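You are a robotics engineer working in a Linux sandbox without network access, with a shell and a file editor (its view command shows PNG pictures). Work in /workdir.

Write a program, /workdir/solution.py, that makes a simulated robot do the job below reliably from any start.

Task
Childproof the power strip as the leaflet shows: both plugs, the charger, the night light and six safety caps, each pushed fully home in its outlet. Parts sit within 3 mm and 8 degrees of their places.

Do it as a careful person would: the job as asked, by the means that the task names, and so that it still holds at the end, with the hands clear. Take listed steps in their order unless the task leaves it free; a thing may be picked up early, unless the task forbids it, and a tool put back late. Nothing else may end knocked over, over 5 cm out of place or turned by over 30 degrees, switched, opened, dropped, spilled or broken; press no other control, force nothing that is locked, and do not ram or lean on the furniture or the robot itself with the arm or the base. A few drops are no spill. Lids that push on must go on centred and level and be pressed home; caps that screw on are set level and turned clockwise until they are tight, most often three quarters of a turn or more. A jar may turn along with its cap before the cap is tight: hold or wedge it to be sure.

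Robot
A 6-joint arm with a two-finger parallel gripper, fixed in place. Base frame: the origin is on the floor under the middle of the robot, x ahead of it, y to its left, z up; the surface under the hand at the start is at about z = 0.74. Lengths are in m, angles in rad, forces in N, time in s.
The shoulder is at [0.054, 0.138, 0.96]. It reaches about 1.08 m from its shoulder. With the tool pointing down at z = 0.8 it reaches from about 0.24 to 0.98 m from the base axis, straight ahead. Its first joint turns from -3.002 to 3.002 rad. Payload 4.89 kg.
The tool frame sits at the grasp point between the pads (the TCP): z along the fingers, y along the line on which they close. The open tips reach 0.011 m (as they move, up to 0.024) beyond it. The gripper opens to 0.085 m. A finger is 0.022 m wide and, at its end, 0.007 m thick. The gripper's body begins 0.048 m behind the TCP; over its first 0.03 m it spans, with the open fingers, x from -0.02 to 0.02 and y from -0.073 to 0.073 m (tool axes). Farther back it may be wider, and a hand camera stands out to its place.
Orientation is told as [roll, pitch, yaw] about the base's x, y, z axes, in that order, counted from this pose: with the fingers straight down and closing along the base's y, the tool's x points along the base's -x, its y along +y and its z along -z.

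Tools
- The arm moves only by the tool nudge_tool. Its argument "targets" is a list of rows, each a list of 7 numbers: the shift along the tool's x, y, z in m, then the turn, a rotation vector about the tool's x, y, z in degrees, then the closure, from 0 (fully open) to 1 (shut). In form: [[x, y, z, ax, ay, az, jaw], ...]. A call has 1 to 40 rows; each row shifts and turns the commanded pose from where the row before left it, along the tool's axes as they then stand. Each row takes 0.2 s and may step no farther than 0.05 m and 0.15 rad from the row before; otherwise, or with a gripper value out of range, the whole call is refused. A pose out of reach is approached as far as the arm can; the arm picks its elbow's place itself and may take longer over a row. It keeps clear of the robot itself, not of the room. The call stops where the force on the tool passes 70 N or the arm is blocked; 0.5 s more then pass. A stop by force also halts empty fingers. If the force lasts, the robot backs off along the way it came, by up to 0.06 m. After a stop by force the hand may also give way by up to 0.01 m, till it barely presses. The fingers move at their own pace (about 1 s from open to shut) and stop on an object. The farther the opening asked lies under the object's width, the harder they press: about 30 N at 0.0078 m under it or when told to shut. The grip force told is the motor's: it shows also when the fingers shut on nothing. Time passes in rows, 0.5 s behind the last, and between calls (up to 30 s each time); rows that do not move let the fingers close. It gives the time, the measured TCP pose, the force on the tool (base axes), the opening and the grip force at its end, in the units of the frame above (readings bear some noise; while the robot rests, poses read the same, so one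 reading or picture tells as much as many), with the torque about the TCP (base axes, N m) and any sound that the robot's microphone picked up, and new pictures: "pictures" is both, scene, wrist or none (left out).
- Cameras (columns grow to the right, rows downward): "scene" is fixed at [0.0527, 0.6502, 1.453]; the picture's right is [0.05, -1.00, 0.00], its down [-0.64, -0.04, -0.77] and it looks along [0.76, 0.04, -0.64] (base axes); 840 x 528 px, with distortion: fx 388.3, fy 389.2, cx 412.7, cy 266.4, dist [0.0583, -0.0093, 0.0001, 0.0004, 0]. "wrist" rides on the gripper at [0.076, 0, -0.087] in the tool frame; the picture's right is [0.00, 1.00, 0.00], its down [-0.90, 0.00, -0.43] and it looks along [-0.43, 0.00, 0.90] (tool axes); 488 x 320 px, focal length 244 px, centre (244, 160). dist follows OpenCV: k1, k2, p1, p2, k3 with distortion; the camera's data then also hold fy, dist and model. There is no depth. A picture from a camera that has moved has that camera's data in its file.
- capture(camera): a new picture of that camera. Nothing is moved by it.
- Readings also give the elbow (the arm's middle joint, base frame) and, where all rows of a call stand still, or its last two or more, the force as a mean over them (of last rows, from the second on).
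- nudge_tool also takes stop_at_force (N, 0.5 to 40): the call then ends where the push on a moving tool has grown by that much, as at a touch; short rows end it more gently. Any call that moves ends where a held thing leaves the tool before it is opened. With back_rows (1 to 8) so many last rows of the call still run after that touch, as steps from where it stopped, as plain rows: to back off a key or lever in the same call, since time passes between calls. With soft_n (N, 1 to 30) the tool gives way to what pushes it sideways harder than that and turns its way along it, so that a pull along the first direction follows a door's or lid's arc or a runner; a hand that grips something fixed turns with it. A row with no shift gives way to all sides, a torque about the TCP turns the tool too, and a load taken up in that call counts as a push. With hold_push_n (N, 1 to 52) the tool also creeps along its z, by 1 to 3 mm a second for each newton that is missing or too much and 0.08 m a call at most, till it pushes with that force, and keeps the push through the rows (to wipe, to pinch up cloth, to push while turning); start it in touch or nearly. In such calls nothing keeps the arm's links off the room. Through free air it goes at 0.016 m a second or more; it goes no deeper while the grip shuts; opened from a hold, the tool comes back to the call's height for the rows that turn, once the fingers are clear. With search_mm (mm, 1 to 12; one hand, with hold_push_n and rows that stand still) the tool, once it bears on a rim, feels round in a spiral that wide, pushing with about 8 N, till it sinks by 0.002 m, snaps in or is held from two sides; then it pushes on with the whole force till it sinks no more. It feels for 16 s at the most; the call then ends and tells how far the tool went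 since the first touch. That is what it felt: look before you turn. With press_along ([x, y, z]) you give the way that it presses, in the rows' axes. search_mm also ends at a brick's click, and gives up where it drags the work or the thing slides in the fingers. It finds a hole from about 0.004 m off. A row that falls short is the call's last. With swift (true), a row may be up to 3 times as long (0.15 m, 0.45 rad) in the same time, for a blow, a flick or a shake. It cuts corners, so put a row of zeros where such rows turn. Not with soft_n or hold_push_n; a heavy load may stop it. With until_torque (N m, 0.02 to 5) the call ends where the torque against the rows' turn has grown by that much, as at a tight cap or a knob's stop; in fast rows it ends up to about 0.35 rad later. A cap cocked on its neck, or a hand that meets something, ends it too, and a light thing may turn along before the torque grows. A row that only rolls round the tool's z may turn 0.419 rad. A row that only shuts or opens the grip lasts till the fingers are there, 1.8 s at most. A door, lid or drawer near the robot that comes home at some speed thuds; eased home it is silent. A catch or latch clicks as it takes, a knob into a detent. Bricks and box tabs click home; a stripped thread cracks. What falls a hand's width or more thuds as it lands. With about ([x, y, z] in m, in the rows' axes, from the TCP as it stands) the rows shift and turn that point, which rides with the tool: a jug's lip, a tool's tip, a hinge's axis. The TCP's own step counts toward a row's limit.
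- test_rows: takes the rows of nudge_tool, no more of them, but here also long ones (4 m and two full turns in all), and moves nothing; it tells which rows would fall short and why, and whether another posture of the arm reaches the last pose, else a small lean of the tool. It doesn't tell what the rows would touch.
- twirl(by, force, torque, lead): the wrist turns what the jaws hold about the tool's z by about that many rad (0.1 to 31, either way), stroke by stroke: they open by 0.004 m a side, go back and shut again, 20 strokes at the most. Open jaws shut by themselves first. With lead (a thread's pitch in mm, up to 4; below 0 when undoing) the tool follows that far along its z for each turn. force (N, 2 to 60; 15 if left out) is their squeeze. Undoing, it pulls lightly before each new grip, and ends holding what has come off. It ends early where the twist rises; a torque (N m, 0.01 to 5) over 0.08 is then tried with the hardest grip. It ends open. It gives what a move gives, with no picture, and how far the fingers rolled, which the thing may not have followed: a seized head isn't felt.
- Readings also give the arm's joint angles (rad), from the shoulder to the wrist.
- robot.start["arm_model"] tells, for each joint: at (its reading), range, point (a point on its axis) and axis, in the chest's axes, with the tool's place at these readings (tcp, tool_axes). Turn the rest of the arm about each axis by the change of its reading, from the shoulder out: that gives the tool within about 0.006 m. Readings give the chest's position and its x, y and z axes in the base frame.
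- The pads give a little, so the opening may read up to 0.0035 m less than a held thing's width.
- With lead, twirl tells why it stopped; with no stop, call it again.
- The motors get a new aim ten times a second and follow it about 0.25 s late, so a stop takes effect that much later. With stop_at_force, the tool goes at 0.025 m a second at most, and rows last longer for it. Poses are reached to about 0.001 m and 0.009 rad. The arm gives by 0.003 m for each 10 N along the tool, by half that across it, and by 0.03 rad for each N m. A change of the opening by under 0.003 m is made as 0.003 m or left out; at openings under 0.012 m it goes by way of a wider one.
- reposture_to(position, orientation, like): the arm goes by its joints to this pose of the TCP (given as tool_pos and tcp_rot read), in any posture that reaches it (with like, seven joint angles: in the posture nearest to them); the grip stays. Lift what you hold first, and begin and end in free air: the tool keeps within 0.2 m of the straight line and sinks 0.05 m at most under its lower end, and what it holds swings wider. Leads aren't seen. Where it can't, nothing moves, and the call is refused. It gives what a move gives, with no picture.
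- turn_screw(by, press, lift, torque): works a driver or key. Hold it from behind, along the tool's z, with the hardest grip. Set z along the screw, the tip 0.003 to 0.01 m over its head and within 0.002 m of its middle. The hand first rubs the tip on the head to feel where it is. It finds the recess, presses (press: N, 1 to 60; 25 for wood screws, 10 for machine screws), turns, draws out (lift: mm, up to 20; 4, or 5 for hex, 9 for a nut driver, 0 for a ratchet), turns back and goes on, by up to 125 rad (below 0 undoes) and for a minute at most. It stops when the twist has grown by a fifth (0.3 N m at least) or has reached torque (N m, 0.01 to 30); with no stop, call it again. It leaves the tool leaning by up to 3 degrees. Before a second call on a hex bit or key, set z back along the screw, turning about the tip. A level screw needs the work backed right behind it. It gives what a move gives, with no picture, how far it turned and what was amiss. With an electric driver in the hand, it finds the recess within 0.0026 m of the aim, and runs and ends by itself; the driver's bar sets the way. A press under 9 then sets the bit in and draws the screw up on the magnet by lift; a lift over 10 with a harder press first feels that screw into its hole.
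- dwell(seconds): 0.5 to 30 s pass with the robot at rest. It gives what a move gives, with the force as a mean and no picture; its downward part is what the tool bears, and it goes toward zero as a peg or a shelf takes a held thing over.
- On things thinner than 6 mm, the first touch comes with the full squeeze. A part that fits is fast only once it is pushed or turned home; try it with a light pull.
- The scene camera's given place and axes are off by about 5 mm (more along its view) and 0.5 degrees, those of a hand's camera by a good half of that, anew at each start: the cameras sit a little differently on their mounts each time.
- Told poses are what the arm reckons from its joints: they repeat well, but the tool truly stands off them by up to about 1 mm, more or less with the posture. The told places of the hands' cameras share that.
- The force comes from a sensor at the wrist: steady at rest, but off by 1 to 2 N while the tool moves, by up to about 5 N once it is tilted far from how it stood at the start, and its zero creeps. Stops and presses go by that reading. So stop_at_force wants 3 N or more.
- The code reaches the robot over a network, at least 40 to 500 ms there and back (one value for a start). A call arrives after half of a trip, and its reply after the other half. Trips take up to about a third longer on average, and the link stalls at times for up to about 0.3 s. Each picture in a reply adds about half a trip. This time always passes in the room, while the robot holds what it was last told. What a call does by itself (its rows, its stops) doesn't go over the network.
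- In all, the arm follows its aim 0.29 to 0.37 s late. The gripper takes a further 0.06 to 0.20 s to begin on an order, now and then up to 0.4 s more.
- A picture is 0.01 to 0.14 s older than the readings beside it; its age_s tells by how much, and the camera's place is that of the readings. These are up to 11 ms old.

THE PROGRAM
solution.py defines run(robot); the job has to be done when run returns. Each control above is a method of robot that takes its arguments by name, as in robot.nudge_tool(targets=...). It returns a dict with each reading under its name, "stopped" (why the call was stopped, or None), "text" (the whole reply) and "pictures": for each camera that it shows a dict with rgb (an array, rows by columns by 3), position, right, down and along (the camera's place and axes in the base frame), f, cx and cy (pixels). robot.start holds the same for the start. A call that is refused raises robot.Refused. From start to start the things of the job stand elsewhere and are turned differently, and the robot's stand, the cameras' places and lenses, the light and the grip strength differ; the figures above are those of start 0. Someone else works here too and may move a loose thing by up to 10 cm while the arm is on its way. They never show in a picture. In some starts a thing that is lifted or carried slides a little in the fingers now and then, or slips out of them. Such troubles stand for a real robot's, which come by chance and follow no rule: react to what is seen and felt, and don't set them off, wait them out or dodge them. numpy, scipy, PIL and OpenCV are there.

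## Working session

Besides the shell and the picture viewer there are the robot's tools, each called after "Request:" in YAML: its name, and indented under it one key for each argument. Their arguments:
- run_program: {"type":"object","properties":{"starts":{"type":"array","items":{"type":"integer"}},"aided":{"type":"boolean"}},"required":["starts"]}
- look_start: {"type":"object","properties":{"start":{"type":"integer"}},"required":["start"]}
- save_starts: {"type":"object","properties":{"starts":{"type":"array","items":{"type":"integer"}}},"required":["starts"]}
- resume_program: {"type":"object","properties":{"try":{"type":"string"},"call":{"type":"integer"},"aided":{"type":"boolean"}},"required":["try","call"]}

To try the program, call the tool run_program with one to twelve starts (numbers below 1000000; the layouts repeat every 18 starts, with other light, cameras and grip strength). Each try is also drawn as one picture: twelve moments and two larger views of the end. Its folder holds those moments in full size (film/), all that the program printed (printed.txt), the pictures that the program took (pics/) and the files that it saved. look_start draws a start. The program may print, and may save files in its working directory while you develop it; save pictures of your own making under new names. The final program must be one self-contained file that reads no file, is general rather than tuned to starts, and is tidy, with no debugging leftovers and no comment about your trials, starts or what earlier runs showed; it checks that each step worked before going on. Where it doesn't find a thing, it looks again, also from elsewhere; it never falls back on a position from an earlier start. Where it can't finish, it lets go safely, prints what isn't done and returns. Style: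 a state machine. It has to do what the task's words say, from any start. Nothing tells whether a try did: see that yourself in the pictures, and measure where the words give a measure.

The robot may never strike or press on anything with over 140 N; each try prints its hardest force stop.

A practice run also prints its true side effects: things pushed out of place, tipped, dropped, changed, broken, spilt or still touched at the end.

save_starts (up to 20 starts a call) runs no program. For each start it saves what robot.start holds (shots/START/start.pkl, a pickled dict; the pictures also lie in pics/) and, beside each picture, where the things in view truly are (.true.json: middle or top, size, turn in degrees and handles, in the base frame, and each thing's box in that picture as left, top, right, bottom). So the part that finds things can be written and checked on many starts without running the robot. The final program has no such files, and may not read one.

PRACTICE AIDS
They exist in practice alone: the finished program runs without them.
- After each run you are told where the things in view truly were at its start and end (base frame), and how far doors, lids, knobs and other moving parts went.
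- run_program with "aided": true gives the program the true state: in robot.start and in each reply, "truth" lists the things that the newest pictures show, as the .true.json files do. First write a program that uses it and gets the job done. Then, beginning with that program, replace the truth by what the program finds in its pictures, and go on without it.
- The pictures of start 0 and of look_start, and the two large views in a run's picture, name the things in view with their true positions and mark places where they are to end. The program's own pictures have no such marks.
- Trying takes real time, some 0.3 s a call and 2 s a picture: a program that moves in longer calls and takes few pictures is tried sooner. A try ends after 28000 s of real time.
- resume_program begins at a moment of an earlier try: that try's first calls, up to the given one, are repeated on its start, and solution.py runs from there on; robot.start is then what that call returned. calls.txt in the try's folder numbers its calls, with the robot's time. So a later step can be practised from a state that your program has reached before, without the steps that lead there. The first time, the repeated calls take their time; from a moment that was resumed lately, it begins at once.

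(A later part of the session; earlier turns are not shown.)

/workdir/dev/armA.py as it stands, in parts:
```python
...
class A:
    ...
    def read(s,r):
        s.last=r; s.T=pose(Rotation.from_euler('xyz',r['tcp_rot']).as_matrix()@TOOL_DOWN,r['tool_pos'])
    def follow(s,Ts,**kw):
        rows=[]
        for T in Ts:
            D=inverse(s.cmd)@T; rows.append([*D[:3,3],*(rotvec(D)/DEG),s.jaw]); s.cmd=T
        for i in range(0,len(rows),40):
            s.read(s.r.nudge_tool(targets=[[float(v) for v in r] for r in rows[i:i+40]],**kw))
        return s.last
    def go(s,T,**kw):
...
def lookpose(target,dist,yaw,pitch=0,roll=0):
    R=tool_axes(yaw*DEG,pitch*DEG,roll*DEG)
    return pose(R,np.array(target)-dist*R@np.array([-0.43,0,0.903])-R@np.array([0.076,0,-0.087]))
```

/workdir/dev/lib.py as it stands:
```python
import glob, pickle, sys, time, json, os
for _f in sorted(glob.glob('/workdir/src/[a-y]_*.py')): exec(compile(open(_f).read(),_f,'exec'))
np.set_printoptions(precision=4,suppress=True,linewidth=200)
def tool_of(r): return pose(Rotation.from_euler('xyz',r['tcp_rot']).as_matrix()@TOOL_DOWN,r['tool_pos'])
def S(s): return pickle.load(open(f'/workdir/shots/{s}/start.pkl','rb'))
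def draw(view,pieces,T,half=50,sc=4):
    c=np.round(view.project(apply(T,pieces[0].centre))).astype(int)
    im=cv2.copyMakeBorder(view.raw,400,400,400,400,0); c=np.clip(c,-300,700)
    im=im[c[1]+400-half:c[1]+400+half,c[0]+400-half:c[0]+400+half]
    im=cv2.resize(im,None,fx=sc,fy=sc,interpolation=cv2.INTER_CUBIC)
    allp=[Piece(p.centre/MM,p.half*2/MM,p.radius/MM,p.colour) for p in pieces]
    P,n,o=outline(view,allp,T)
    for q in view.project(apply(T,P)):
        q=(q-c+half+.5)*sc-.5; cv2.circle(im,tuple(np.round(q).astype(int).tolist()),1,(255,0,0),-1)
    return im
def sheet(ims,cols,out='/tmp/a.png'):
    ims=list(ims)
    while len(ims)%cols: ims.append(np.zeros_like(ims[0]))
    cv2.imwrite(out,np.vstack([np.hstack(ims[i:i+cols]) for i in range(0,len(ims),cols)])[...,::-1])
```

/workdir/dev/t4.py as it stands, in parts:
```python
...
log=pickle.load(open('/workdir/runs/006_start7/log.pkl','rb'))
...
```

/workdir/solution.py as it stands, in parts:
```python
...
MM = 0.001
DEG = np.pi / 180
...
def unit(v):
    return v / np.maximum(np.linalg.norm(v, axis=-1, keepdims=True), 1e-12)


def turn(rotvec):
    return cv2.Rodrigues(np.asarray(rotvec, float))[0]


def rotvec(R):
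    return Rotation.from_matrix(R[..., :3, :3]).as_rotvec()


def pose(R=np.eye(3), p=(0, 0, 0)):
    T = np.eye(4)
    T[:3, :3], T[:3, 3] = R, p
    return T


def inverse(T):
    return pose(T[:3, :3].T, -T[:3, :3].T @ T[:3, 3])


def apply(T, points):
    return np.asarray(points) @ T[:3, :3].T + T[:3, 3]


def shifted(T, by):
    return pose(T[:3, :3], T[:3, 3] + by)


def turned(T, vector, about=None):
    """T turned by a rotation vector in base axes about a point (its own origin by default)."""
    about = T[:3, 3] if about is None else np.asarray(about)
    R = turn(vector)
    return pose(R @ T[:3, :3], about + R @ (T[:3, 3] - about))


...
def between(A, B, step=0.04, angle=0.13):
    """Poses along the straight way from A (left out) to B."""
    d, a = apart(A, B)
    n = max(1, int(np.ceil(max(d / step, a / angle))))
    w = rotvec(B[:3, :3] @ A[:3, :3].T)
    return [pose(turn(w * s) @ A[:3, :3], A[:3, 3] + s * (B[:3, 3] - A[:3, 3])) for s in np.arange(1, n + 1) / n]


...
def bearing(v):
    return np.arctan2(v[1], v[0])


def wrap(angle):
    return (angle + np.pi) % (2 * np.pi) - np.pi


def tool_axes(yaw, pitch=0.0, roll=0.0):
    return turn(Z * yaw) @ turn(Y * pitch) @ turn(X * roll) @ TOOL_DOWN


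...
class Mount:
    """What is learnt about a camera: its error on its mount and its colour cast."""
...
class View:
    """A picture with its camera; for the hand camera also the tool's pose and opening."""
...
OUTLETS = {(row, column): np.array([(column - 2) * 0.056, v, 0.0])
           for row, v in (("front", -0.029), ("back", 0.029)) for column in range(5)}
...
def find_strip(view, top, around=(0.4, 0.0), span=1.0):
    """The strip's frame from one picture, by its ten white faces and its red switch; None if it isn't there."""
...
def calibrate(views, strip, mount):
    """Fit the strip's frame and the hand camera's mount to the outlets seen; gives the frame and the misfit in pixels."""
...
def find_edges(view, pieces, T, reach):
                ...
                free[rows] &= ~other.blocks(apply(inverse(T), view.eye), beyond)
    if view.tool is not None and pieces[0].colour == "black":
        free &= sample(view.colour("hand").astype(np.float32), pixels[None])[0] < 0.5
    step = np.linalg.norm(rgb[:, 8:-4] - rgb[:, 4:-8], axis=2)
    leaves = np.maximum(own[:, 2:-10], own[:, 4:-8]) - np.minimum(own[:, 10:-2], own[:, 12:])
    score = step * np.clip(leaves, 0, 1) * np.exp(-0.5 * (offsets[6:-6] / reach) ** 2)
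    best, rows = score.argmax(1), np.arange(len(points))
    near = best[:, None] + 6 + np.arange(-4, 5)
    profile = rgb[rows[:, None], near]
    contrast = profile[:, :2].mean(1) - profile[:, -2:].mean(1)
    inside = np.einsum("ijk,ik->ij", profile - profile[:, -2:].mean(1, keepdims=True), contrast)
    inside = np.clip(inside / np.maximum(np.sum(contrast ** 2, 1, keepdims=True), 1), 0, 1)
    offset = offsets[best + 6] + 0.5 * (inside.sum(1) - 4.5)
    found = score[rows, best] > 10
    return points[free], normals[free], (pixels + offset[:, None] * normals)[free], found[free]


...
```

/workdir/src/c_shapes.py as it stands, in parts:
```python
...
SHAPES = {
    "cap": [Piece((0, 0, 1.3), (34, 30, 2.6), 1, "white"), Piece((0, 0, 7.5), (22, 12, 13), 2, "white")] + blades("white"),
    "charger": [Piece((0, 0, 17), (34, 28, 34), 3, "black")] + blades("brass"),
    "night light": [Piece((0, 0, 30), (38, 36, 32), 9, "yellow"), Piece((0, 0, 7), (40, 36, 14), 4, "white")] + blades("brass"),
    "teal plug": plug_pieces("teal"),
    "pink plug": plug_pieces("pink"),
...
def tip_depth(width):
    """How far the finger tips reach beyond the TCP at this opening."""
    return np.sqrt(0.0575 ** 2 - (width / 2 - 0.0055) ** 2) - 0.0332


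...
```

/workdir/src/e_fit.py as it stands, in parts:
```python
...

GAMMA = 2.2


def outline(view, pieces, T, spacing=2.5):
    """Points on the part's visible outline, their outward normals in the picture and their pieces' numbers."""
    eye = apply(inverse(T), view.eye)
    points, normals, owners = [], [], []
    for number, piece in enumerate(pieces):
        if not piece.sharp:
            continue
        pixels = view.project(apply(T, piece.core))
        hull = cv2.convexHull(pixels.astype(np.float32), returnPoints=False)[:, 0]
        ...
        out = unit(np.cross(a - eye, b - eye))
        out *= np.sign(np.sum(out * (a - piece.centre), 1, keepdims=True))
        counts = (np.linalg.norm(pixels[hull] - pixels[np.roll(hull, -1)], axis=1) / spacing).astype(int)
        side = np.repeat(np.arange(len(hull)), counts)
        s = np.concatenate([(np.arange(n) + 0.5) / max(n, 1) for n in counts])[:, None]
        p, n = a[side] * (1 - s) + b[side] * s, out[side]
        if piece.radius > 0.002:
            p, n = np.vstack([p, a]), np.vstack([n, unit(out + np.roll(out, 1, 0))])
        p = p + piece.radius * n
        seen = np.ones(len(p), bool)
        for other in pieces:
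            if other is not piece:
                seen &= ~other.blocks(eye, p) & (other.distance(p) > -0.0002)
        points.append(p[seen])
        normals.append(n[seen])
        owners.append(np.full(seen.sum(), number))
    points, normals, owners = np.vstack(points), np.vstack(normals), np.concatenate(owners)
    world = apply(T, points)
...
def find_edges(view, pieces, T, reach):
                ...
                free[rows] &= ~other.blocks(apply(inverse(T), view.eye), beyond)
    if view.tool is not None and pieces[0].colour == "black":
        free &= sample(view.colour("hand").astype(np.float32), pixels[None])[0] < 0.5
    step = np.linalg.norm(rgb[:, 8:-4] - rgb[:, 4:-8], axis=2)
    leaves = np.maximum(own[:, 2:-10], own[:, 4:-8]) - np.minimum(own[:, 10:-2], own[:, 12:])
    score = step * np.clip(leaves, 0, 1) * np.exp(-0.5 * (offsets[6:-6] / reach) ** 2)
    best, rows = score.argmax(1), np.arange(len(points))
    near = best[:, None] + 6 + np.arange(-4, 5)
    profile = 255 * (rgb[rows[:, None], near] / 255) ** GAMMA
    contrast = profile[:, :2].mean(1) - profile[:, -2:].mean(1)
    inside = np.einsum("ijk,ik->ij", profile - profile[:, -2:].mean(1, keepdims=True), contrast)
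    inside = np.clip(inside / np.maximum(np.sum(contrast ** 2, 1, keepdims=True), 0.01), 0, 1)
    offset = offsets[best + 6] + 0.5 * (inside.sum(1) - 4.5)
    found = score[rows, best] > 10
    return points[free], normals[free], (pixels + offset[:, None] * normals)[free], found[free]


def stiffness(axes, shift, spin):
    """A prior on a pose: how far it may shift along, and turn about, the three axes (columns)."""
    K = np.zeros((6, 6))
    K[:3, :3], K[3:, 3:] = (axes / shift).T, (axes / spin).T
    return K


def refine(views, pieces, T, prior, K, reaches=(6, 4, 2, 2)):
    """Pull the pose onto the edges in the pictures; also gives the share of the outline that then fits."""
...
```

```bash
cd /workdir; python3 - <<'E'
s=open('src/e_fit.py').read()
s=s.replace("profile = 255 * (rgb[rows[:, None], near] / 255) ** GAMMA\n","profile = rgb[rows[:, None], near]\n").replace("GAMMA = 2.2\n\n\n","").replace("keepdims=True), 0.01)","keepdims=True), 1)")
s=s.replace("p = p + piece.radius * n\n","p = p + (piece.radius - (DARK_RIM if piece.colour == \"black\" else 0)) * n\n")
s=s.replace("def outline(","DARK_RIM = 0.00045  # a glossy black edge mirrors its background, so it looks this much smaller\n\n\ndef outline(",1)
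open('src/e_fit.py','w').write(s)
E
cat > dev/t5.py <<'E'
def run(robot):
    a=A(robot); log={}
    m=Mount(); V=lambda r: View(r['pictures']['wrist'],m,a.T,r['grip_width'])
    strip=find_strip(View(robot.start['pictures']['scene'],Mount()),.772); c=strip[:3,3]
    views=[V(a.go(lookpose(c,d,yaw,pit,rol),pictures='wrist')) for (d,yaw,pit,rol) in [(.3,45,0,0),(.2,45,-25,0),(.2,45,15,30),(.22,130,10,0),(.2,45,25,0),(.2,45,15,-30),(.22,-40,10,0)]]
    strip=find_strip(views[0],.772,c,.25); strip,mis=calibrate(views,strip,m); print(strip[:3,3],mis)
    def sync():
        a.cmd=a.T.copy()
    def settle(T):
        a.go(T)
        for i in range(2):
            d=T[:3,3]-a.T[:3,3]; w=rotvec(T@inverse(a.T))
            if abs(d).max()<.0006 and abs(w).max()<.005: break
            a.follow([shifted(turned(a.cmd,w),d)]); a.cmd=T.copy()
    t=[t for t in robot.start['truth'] if t['name']=='safety cap'][1]
    P=SHAPES['cap']; T0=pose(turn(Z*t['yaw']*DEG),np.array(t['centre'])+[0,0,.001])
    vs=[V(a.go(lookpose(t['centre'],.17,y,p),pictures='wrist')) for y,p in((0,15),(70,-10))]
    T,sh=refine(vs,P,T0,T0,stiffness(np.eye(3),[.01,.01,.002],[.01,.01,.3])); print('cap',T[:3,3],sh)
    yaw=bearing(T[:3,0])+np.pi/2; yaw=wrap(2*(yaw-.6))/2+.6
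    G=pose(tool_axes(yaw),T[:3,3]+Z*(.0026+.0012+tip_depth(.022)))
    a.jaw=1-.036/.085; a.go(shifted(G,Z*.04)); settle(G)
    a.jaw=1-.012/.085; r=a.follow([a.cmd],pictures='wrist'); print('grip',r['grip_width'],r['gripper_force'],r['contact_force']); log['grip']=r
    H=inverse(a.T)@T; print(H.round(4))
    a.follow(between(a.cmd,shifted(a.cmd,Z*.06)))
    O=strip@pose(p=OUTLETS['back',2])
    if (O@inverse(H))[:3,0]@strip[:3,1]>0: O=O@pose(turn(Z*np.pi))
    r=a.go(shifted(O@inverse(H),Z*.06-strip[:3,1]*.17),pictures='wrist'); v=V(r); log['held']=r
    T1,sh=refine([v],P,a.T@H,a.T@H,stiffness(a.T[:3,:3],[.003,.0005,.003],[.01,.05,.01])); H=inverse(a.T)@T1; print(sh,H.round(4))
    a.go(shifted(O@inverse(H),Z*.06))
    r=a.go(shifted(O@inverse(H),Z*.04),pictures='wrist'); log['hover']=r
    def tip(): return (apply(inverse(strip),apply(a.T@H,[0,0,-.016]))-OUTLETS['back',2])*1000
    for du,dv in [(4,0),(3,0),(2,0),(1,0),(-3,0),(-2,0),(-1,0),(0,4),(0,3),(0,2),(0,1),(0,-3),(0,-2),(0,-1),(0,0)]:
        W=shifted(O@inverse(H),Z*.0185+strip[:3,:3]@[du*MM,dv*MM,0]); settle(W); t0=tip()
        r=a.follow(between(a.cmd,shifted(a.cmd,-Z*.009),.001),stop_at_force=5)
        print((du,dv),t0.round(1),tip().round(1),r['contact_force'],r['stopped'],r.get('sound'))
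        if r['stopped']: sync()
        if (du,dv)==(0,0): break
        a.follow(between(a.cmd,shifted(a.cmd,Z*(.003-tip()[2]*MM)),.003))
    for i in range(16):
        r=a.follow([shifted(a.cmd,-Z*.002)]*3); print(tip().round(1),r['contact_force'],r['moment'],r['grip_width'],[l for l in r['text'].split('\n') if 'sound' in l or 'hear' in l])
        if r['contact_force'][2]>42: break
    a.follow([shifted(a.cmd,Z*.012)])
    a.jaw=.6; r=a.follow([a.cmd]); r=a.follow(between(a.cmd,shifted(a.cmd,Z*.04)),pictures='both'); log['end']=r
    print([x for x in r['truth'] if abs(x['centre'][0]-O[0,3])<.02])
    pickle.dump(log,open('log.pkl','wb'))
E
cat src/[a-e]_*.py dev/armA.py dev/t5.py > solution.py
```

```text
(no output)
```

Request:
run_program:
  starts: [7]
  aided: true

```text
start 7: the program ran to its end; ended at 152 s after 103 calls; force stops 0; side effects: none; picture: runs/007_start7/film.png
truly, at the start (base frame, m): safety cap middle [0.431, 0.414, 0.755], turned -135.0 degrees; safety cap middle [0.55, 0.358, 0.755], turned -40.0 degrees; safety cap middle [0.596, 0.281, 0.755], turned 38.0 degrees; safety cap middle [0.39, 0.341, 0.755], turned 17.0 degrees; safety cap middle [0.557, 0.798, 0.754], turned 90.0 degrees; safety cap middle [0.348, 0.406, 0.755], turned -141.0 degrees; phone charger middle [0.904, 0.116, 0.754], turned -5.0 degrees; night light middle [0.854, -0.017, 0.758], turned -31.0 degrees; baby monitor plug middle [0.595, 0.63, 0.749], turned -153.0 degrees; sound machine plug middle [1.007, 0.145, 0.749], turned 57.0 degrees
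truly, at the end (base frame, m): safety cap middle [0.431, 0.414, 0.755], turned -135.0 degrees; safety cap middle [0.757, 0.359, 0.771], turned -45.0 degrees; safety cap middle [0.596, 0.281, 0.755], turned 38.0 degrees; safety cap middle [0.39, 0.341, 0.755], turned 17.0 degrees; safety cap middle [0.557, 0.798, 0.754], turned 90.0 degrees; safety cap middle [0.348, 0.406, 0.755], turned -141.0 degrees; phone charger middle [0.904, 0.116, 0.754], turned -5.0 degrees; night light middle [0.854, -0.017, 0.758], turned -31.0 degrees; baby monitor plug middle [0.595, 0.63, 0.749], turned -153.0 degrees; sound machine plug middle [1.007, 0.145, 0.749], turned 57.0 degrees; leaflet middle [0.906, 0.532, 0.873], turned -44.0 degrees; cap holder middle [0.52, 0.524, 0.75], turned -29.0 degrees; baby monitor cord middle [0.618, 0.752, 0.743]; sound machine cord middle [1.13, 0.157, 0.743]; sound machine middle [1.189, 0.267, 0.773], turned -33.0 degrees; baby monitor middle [0.733, 0.801, 0.792], turned -63.0 degrees
nded pose now lies on the row's line, as far along as the tool got None
(0, 3) [0.1 3.  2.3] [-0.   3.2  1.8] [0.2, 0.6, 0.2] stopped in row 6: the force on the tool changed by as much as was asked; the commanded pose now lies on the row's line, as far along as the tool got None
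(0, 2) [0.2 2.1 1.5] [0.2 2.1 1.5] [-0.1, 0.4, 0.6] stopped in row 5: the force on the tool changed by as much as was asked; the commanded pose now lies on the row's line, as far along as the tool got None
(0, 1) [-0.8  0.6  2.8] [-0.8  0.5  1.3] [-0.3, -0.1, 0.3] stopped in row 6: the force on the tool changed by as much as was asked; the commanded pose now lies on the row's line, as far along as the tool got None
(0, -3) [-0.5 -3.6  2.3] [-0.5 -2.9  1.6] [0.7, 0.3, 0.7] stopped in row 6: the force on the tool changed by as much as was asked; the commanded pose now lies on the row's line, as far along as the tool got None
(0, -2) [ 0.4 -1.5  2.8] [ 0.  -1.2 -6. ] [1.3, 2.8, 1.5] None None
(0, -1) [-0.1 -0.9  2.2] [ 0.2 -1.  -6.9] [-0.4, 0.4, 0.1] None None
(0, 0) [-0.1 -0.1  2.3] [ 0.5 -0.4  0.9] [-0.6, -0.1, 0.5] stopped in row 6: the force on the tool changed by as much as was asked; the commanded pose now lies on the row's line, as far along as the tool got None
[ 0.5 -0.4  0.9] [-1.2, -0.8, 3.7] [0.03, 0.03, 0.01] 0.0219 []
[ 0.5 -0.4  0.8] [-3.7, -2.8, 8.0] [-0.09, 0.12, 0.03] 0.0219 []
[ 0.   0.1 -5.8] [-1.5, -1.4, -0.9] [-0.11, 0.03, 0.03] 0.0219 []
[-0.1 -0.1 -7. ] [-0.3, -0.2, -0.1] [-0.01, 0.03, 0.03] 0.0219 []
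[ 0.2 -0.2 -9.1] [-0.2, -0.1, 0.1] [-0.01, 0.0, 0.02] 0.0219 []
[  0.2  -0.1 -11.3] [-0.4, -0.1, -0.1] [0.01, -0.03, 0.01] 0.0219 []
[  0.1  -0.1 -12.8] [-0.6, 0.1, 1.1] [-0.01, -0.06, 0.01] 0.0219 []
[  0.1  -0.1 -12.9] [-2.9, -2.5, 4.6] [-0.06, 0.06, 0.05] 0.0219 []
[  0.1  -0.1 -13. ] [-4.4, -3.1, 8.7] [-0.06, 0.05, 0.05] 0.0219 []
[  0.1  -0.  -13.1] [-5.3, -3.7, 12.1] [-0.05, 0.08, 0.07] 0.0219 []
[  0.1  -0.1 -13.2] [-6.6, -3.8, 16.0] [-0.1, 0.09, 0.07] 0.0219 []
[  0.   -0.4 -13.9] [-7.4, -4.8, 17.3] [-0.01, 0.08, 0.03] 0.0219 ['heard: snap']
[ -0.1  -0.4 -13.9] [-10.6, -3.9, 22.2] [-0.05, 0.13, 0.05] 0.0219 []
[  0.   -0.3 -14. ] [-11.7, -4.2, 26.3] [-0.05, 0.18, 0.05] 0.0219 []
[  0.1   0.1 -15.1] [-11.9, -3.8, 28.2] [-0.05, 0.15, 0.05] 0.0219 []
[ -0.1   0.2 -15.6] [-12.5, -4.3, 30.7] [-0.06, 0.23, 0.05] 0.0219 []
[{'name': 'safety cap', 'centre': [0.757, 0.359, 0.771], 'size': [0.034, 0.03, 0.03], 'yaw': -45.0, 'tilt': 0, 'foot_top_z': [0.756, 0.786]}]
```

```bash
cd /workdir; cat $(ls -d runs/* | tail -1)/printed.txt | head -30
```

```text
[0.73663123 0.33911478 0.77312997] 0.2064053906983601
cap [0.54941129 0.35857029 0.75732207] 0.9458809534620908
grip 0.0219 29.0 [0.1, 0.4, 0.1]
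[[-3.30e-03 -1.00e+00  1.90e-03 -3.00e-04]
 [-1.00e+00  3.30e-03 -2.80e-03  4.00e-04]
 [ 2.80e-03 -1.90e-03 -1.00e+00  2.78e-02]
 [ 0.00e+00  0.00e+00  0.00e+00  1.00e+00]]
0.8657568223902259 [[-3.100e-03 -9.999e-01 -1.700e-02  2.000e-04]
 [-1.000e+00  3.100e-03 -3.000e-03  4.000e-04]
 [ 3.000e-03  1.700e-02 -9.999e-01  2.650e-02]
 [ 0.000e+00  0.000e+00  0.000e+00  1.000e+00]]
(4, 0) [4.2 0.1 2.7] [ 4.1 -0.2  1.8] [0.0, 0.3, 1.0] stopped in row 6: the force on the tool changed by as much as was asked; the commanded pose now lies on the row's line, as far along as the tool got None
(3, 0) [3.6 0.2 2.1] [3.6 0.2 1.6] [0.1, 0.3, 0.5] stopped in row 6: the force on the tool changed by as much as was asked; the commanded pose now lies on the row's line, as far along as the tool got None
(2, 0) [ 2.1 -0.1  2.7] [ 2.3 -0.2  1.6] [0.1, 1.0, 0.2] stopped in row 5: the force on the tool changed by as much as was asked; the commanded pose now lies on the row's line, as far along as the tool got None
(1, 0) [ 0.4 -0.5  1.8] [ 0.1 -0.8 -6.6] [0.1, 0.3, 0.2] None None
(-3, 0) [-2.4  0.3  3.2] [-2.6  0.6  1.7] [0.1, 0.7, 0.2] stopped in row 6: the force on the tool changed by as much as was asked; the commanded pose now lies on the row's line, as far along as the tool got None
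(-2, 0) [-1.9  0.5  1.7] [-1.9  0.5  1.7] [0.0, 0.6, 0.7] stopped in row 5: the force on the tool changed by as much as was asked; the commanded pose now lies on the row's line, as far along as the tool got None
(-1, 0) [-1.3 -0.   2.3] [-0.4 -1.  -1.5] [-0.6, -0.5, 0.0] stopped in row 7: the force on the tool changed by as much as was asked; the commanded pose now lies on the row's line, as far along as the tool got None
(0, 4) [0.4 4.2 3. ] [0.6 4.4 1.6] [-0.2, 0.6, 0.6] stopped in row 6: the force on the tool changed by as much as was asked; the commanded pose now lies on the row's line, as far along as the tool got None
(0, 3) [0.1 3.  2.3] [-0.   3.2  1.8] [0.2, 0.6, 0.2] stopped in row 6: the force on the tool changed by as much as was asked; the commanded pose now lies on the row's line, as far along as the tool got None
(0, 2) [0.2 2.1 1.5] [0.2 2.1 1.5] [-0.1, 0.4, 0.6] stopped in row 5: the force on the tool changed by as much as was asked; the commanded pose now lies on the row's line, as far along as the tool got None
(0, 1) [-0.8  0.6  2.8] [-0.8  0.5  1.3] [-0.3, -0.1, 0.3] stopped in row 6: the force on the tool changed by as much as was asked; the commanded pose now lies on the row's line, as far along as the tool got None
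(0, -3) [-0.5 -3.6  2.3] [-0.5 -2.9  1.6] [0.7, 0.3, 0.7] stopped in row 6: the force on the tool changed by as much as was asked; the commanded pose now lies on the row's line, as far along as the tool got None
(0, -2) [ 0.4 -1.5  2.8] [ 0.  -1.2 -6. ] [1.3, 2.8, 1.5] None None
(0, -1) [-0.1 -0.9  2.2] [ 0.2 -1.  -6.9] [-0.4, 0.4, 0.1] None None
(0, 0) [-0.1 -0.1  2.3] [ 0.5 -0.4  0.9] [-0.6, -0.1, 0.5] stopped in row 6: the force on the tool changed by as much as was asked; the commanded pose now lies on the row's line, as far along as the tool got None
[ 0.5 -0.4  0.9] [-1.2, -0.8, 3.7] [0.03, 0.03, 0.01] 0.0219 []
[ 0.5 -0.4  0.8] [-3.7, -2.8, 8.0] [-0.09, 0.12, 0.03] 0.0219 []
[ 0.   0.1 -5.8] [-1.5, -1.4, -0.9] [-0.11, 0.03, 0.03] 0.0219 []
[-0.1 -0.1 -7. ] [-0.3, -0.2, -0.1] [-0.01, 0.03, 0.03] 0.0219 []
```

```bash
cd /workdir
python3 - <<'E'
s=open('/workdir/dev/t5.py').read()
head=s[:s.index("    r=a.go(shifted(O@inverse(H),Z*.06-strip")]
tail='''    def trial(O,H,offs,fmax):
        a.go(shifted(O@inverse(H),Z*.07)); log['h%d'%len(log)]=a.go(shifted(O@inverse(H),Z*.04),pictures='both')
        def tip(): return apply(inverse(pose(strip[:3,:3],O[:3,3])),apply(a.T@H,[0,0,-.016]))*1000
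        for du,dv in offs:
            W=shifted(O@inverse(H),Z*.0185+strip[:3,:3]@[du*MM,dv*MM,0]); settle(W); t0=tip(); tt=a.last['time_s']
            r=a.follow([a.cmd]*3,hold_push_n=9,search_mm=4,press_along=(a.cmd[:3,:3].T@-Z).tolist())
            print((du,dv),t0.round(1),tip().round(1),r['contact_force'],round(r['time_s']-tt,1),r['stopped'],[l for l in r['text'].split('\\n') if l.split(':')[0] not in robot.start and 'joints allow' not in l and 'stopped' not in l])
            sync()
            if (du,dv)==offs[-1]: break
            a.follow(between(a.cmd,shifted(a.cmd,Z*(.008-tip()[2]*MM)),.003))
        for f in fmax:
            r=a.follow([a.cmd]*8,hold_push_n=f,press_along=(a.cmd[:3,:3].T@-Z).tolist()); print(f,tip().round(1),r['contact_force'],r['moment'],r.get('heard'),r['stopped'])
        print(a.T[:3,3]); r=a.follow([shifted(a.cmd,Z*.02)]); print(a.T[:3,3]); sync()
    trial(O,H,[(2,0),(0,2.5),(-2,-2)],[25]) if 0 else 0
    def fin(j):
        a.jaw=j; a.follow([a.cmd]); r=a.follow(between(a.cmd,shifted(a.cmd,Z*.07)),pictures='both'); log['end%d'%len(log)]=r
        print([x for x in r['truth'] if abs(x['centre'][0]-O[0,3])<.02])
    trial(O,H,[(2,0),(0,2.5),(-2,-2)],[14,20,26]); fin(.6)
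    t=[t for t in robot.start['truth'] if t['name']=='phone charger'][0]
    P=SHAPES['charger']; R=turn(Z*t['yaw']*DEG)@turn(X*np.pi/2); T0=pose(R,np.array(t['centre'])-R@[0,0,.009]+[0,0,.001])
    a.jaw=0; a.go(shifted(a.cmd,Z*.05))
    vs=[V(a.go(lookpose(t['centre'],.17,y,p),pictures='wrist')) for y,p in((20,5),(-50,-10))]
    T,sh=refine(vs,P,T0,T0,stiffness(np.eye(3),[.01,.01,.0005],[.003,.003,.3])); print('ch',T[:3,3],sh)
    zt=unit(np.array([0,-1.,-1])); xt=unit(np.array([0,1.,-1])); Rg=np.array([xt,np.cross(zt,xt),zt]).T
    G=T@pose(Rg,np.array([0,0,.020])+zt*(.006-tip_depth(.034)))
    a.jaw=1-.05/.085; a.go(shifted(G,Z*.1)); a.go(shifted(G,Z*.04)); settle(G)
    a.jaw=1-.022/.085; r=a.follow([a.cmd],pictures='wrist'); print('grip',r['grip_width'],r['gripper_force'],r['contact_force']); log['grip2']=r
    H=inverse(a.T)@T; H[1,3]=0; print(H.round(4))
    a.follow(between(a.cmd,shifted(a.cmd,Z*.12)))
    O=strip@pose(p=OUTLETS['front',1])
    if (O@inverse(H))[:3,2]@strip[:3,1]<0: O=O@pose(turn(Z*np.pi))
    a.go(shifted(O@inverse(H),Z*.12))
    trial(O,H,[(0,0),(2,0),(0,2.5),(-2,-2)],[14,20,26,32]); fin(.4)
    pickle.dump(log,open('log.pkl','wb'))
'''
open('/workdir/dev/t6.py','w').write(head+tail.replace("print(a.T[:3,3]); r=a.follow([shifted(a.cmd,Z*.02)]); print(a.T[:3,3]); sync()","r=a.follow([shifted(a.cmd,Z*.004)]*3); print('up4',tip().round(1),r['contact_force']); sync()"))
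E
cat src/[a-e]_*.py dev/armA.py dev/t6.py > solution.py
```

```text
(no output)
```

Request:
run_program:
  starts: [7]
  aided: true

```text
start 7: the program ran to its end; ended at 154 s after 66 calls; force stops 0; side effects: none; picture: runs/008_start7/film.png
truly, at the start (base frame, m): safety cap middle [0.431, 0.414, 0.755], turned -135.0 degrees; safety cap middle [0.55, 0.358, 0.755], turned -40.0 degrees; safety cap middle [0.596, 0.281, 0.755], turned 38.0 degrees; safety cap middle [0.39, 0.341, 0.755], turned 17.0 degrees; safety cap middle [0.557, 0.798, 0.754], turned 90.0 degrees; safety cap middle [0.348, 0.406, 0.755], turned -141.0 degrees; phone charger middle [0.904, 0.116, 0.754], turned -5.0 degrees; night light middle [0.854, -0.017, 0.758], turned -31.0 degrees; baby monitor plug middle [0.595, 0.63, 0.749], turned -153.0 degrees; sound machine plug middle [1.007, 0.145, 0.749], turned 57.0 degrees
truly, at the end (base frame, m): safety cap middle [0.431, 0.414, 0.755], turned -135.0 degrees; safety cap middle [0.757, 0.359, 0.771], turned -45.0 degrees; safety cap middle [0.596, 0.281, 0.755], turned 38.0 degrees; safety cap middle [0.39, 0.341, 0.755], turned 17.0 degrees; safety cap middle [0.557, 0.798, 0.754], turned 90.0 degrees; safety cap middle [0.348, 0.406, 0.755], turned -141.0 degrees; phone charger middle [0.676, 0.357, 0.781], turned 135.0 degrees; baby monitor plug middle [0.595, 0.63, 0.749], turned -153.0 degrees; sound machine plug middle [1.007, 0.145, 0.749], turned 57.0 degrees; cap holder middle [0.52, 0.524, 0.75], turned -29.0 degrees; leaflet middle [0.906, 0.532, 0.873], turned -44.0 degrees; baby monitor cord middle [0.618, 0.752, 0.743]
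(-2, -2) [-1.6 -1.4  1.9] [  0.2   0.1 -13.9] [0.1, -0.2, 1.8] 5.8 stopped in row 3: it sank and bears again, or is held from two sides; the commanded pose is now the measured one ['mean force: [0.15, -0.52, 6.42]', 'the tool went since the first touch: [0.0017, 0.0003, -0.0142]']
14 [  0.4   0.2 -14.4] [-3.6, -1.5, 13.9] [0.02, 0.11, -0.01] None None
20 [  0.5   0.2 -15.6] [-4.5, -2.0, 19.6] [0.02, 0.17, -0.01] snap None
26 [  0.5   0.2 -15.7] [-6.6, -2.4, 25.7] [-0.03, 0.19, -0.02] None None
up4 [  0.5   0.1 -15.7] [-4.3, -1.4, 18.4]
[{'name': 'safety cap', 'centre': [0.757, 0.359, 0.771], 'size': [0.034, 0.03, 0.03], 'yaw': -45.0, 'tilt': 0, 'foot_top_z': [0.756, 0.786]}]
ch [0.90487706 0.12546306 0.75511435] 0.8390495774084306
grip 0.0339 31.8 [0.5, -0.3, 0.0]
[[ 0.0032  0.7067 -0.7075  0.0142]
 [ 1.     -0.0015  0.003   0.    ]
 [ 0.0011 -0.7075 -0.7067  0.0309]
 [ 0.      0.      0.      1.    ]]
(0, 0) [-0.   0.6  2.6] [  0.4  -1.  -12. ] [2.0, 0.1, 1.5] 5.0 stopped in row 3: it sank and bears again, or is held from two sides; the commanded pose is now the measured one ['mean force: [0.34, -1.79, 5.31]', 'the tool went since the first touch: [-0.001, -0.0004, -0.0065]']
(2, 0) [1.7 0.7 2.9] [  0.3  -0.7 -12. ] [1.7, -0.2, 0.5] 5.5 stopped in row 3: it sank and bears again, or is held from two sides; the commanded pose is now the measured one ['mean force: [1.0, -0.53, 5.56]', 'the tool went since the first touch: [-0.0026, -0.0002, -0.0109]']
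(0, 2.5) [0.2 2.2 2.4] [  0.2  -0.6 -11.6] [1.9, 0.0, 1.2] 7.5 stopped in row 3: it sank and bears again, or is held from two sides; the commanded pose is now the measured one ['mean force: [0.9, -0.74, 5.98]', 'the tool went since the first touch: [-0.0028, -0.0024, -0.0107]']
(-2, -2) [-2.2 -1.7  2.6] [  0.3  -0.7 -11.6] [1.4, -0.3, 1.1] 6.0 stopped in row 3: it sank and bears again, or is held from two sides; the commanded pose is now the measured one ['mean force: [1.68, -0.72, 5.83]', 'the tool went since the first touch: [0.0006, -0.0013, -0.0109]']
14 [  0.3  -0.7 -12. ] [-0.2, -0.1, 14.7] [0.18, 0.1, 0.24] None None
20 [  0.3  -0.7 -12.6] [-0.9, 0.1, 20.6] [0.2, 0.09, 0.3] None None
26 [  0.3  -0.6 -12.9] [-2.6, -2.1, 24.7] [0.19, 0.12, 0.3] None None
32 [  0.8   1.  -18. ] [0.5, 2.2, 30.5] [0.38, 0.17, 0.16] snap None
up4 [  0.7   1.  -18. ] [3.1, 2.7, 21.0]
[{'name': 'phone charger', 'centre': [0.676, 0.357, 0.781], 'size': [0.034, 0.028, 0.05], 'yaw': 135.0, 'tilt': 0, 'foot_top_z': [0.756, 0.806]}]
```

```bash
cd /workdir; cat $(ls -d runs/* | tail -1)/printed.txt | sed -n 8,16p
```

```text
(2, 0) [2.5 0.1 2.8] [  0.1   0.2 -13.9] [0.2, 0.6, 2.2] 7.1 stopped in row 3: it sank and bears again, or is held from two sides; the commanded pose is now the measured one ['mean force: [-0.17, -0.08, 6.81]', 'the tool went since the first touch: [-0.0021, 0.002, -0.0145]']
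(0, 2.5) [0.4 1.9 2.5] [  0.   -0.  -14.1] [-0.2, 0.7, 1.6] 4.4 stopped in row 3: it sank and bears again, or is held from two sides; the commanded pose is now the measured one ['mean force: [-1.33, -0.45, 5.62]', 'the tool went since the first touch: [-0.0014, -0.0008, -0.0143]']
(-2, -2) [-1.6 -1.4  1.9] [  0.2   0.1 -13.9] [0.1, -0.2, 1.8] 5.8 stopped in row 3: it sank and bears again, or is held from two sides; the commanded pose is now the measured one ['mean force: [0.15, -0.52, 6.42]', 'the tool went since the first touch: [0.0017, 0.0003, -0.0142]']
14 [  0.4   0.2 -14.4] [-3.6, -1.5, 13.9] [0.02, 0.11, -0.01] None None
20 [  0.5   0.2 -15.6] [-4.5, -2.0, 19.6] [0.02, 0.17, -0.01] snap None
26 [  0.5   0.2 -15.7] [-6.6, -2.4, 25.7] [-0.03, 0.19, -0.02] None None
up4 [  0.5   0.1 -15.7] [-4.3, -1.4, 18.4]
[{'name': 'safety cap', 'centre': [0.757, 0.359, 0.771], 'size': [0.034, 0.03, 0.03], 'yaw': -45.0, 'tilt': 0, 'foot_top_z': [0.756, 0.786]}]
ch [0.90487706 0.12546306 0.75511435] 0.8390495774084306
```

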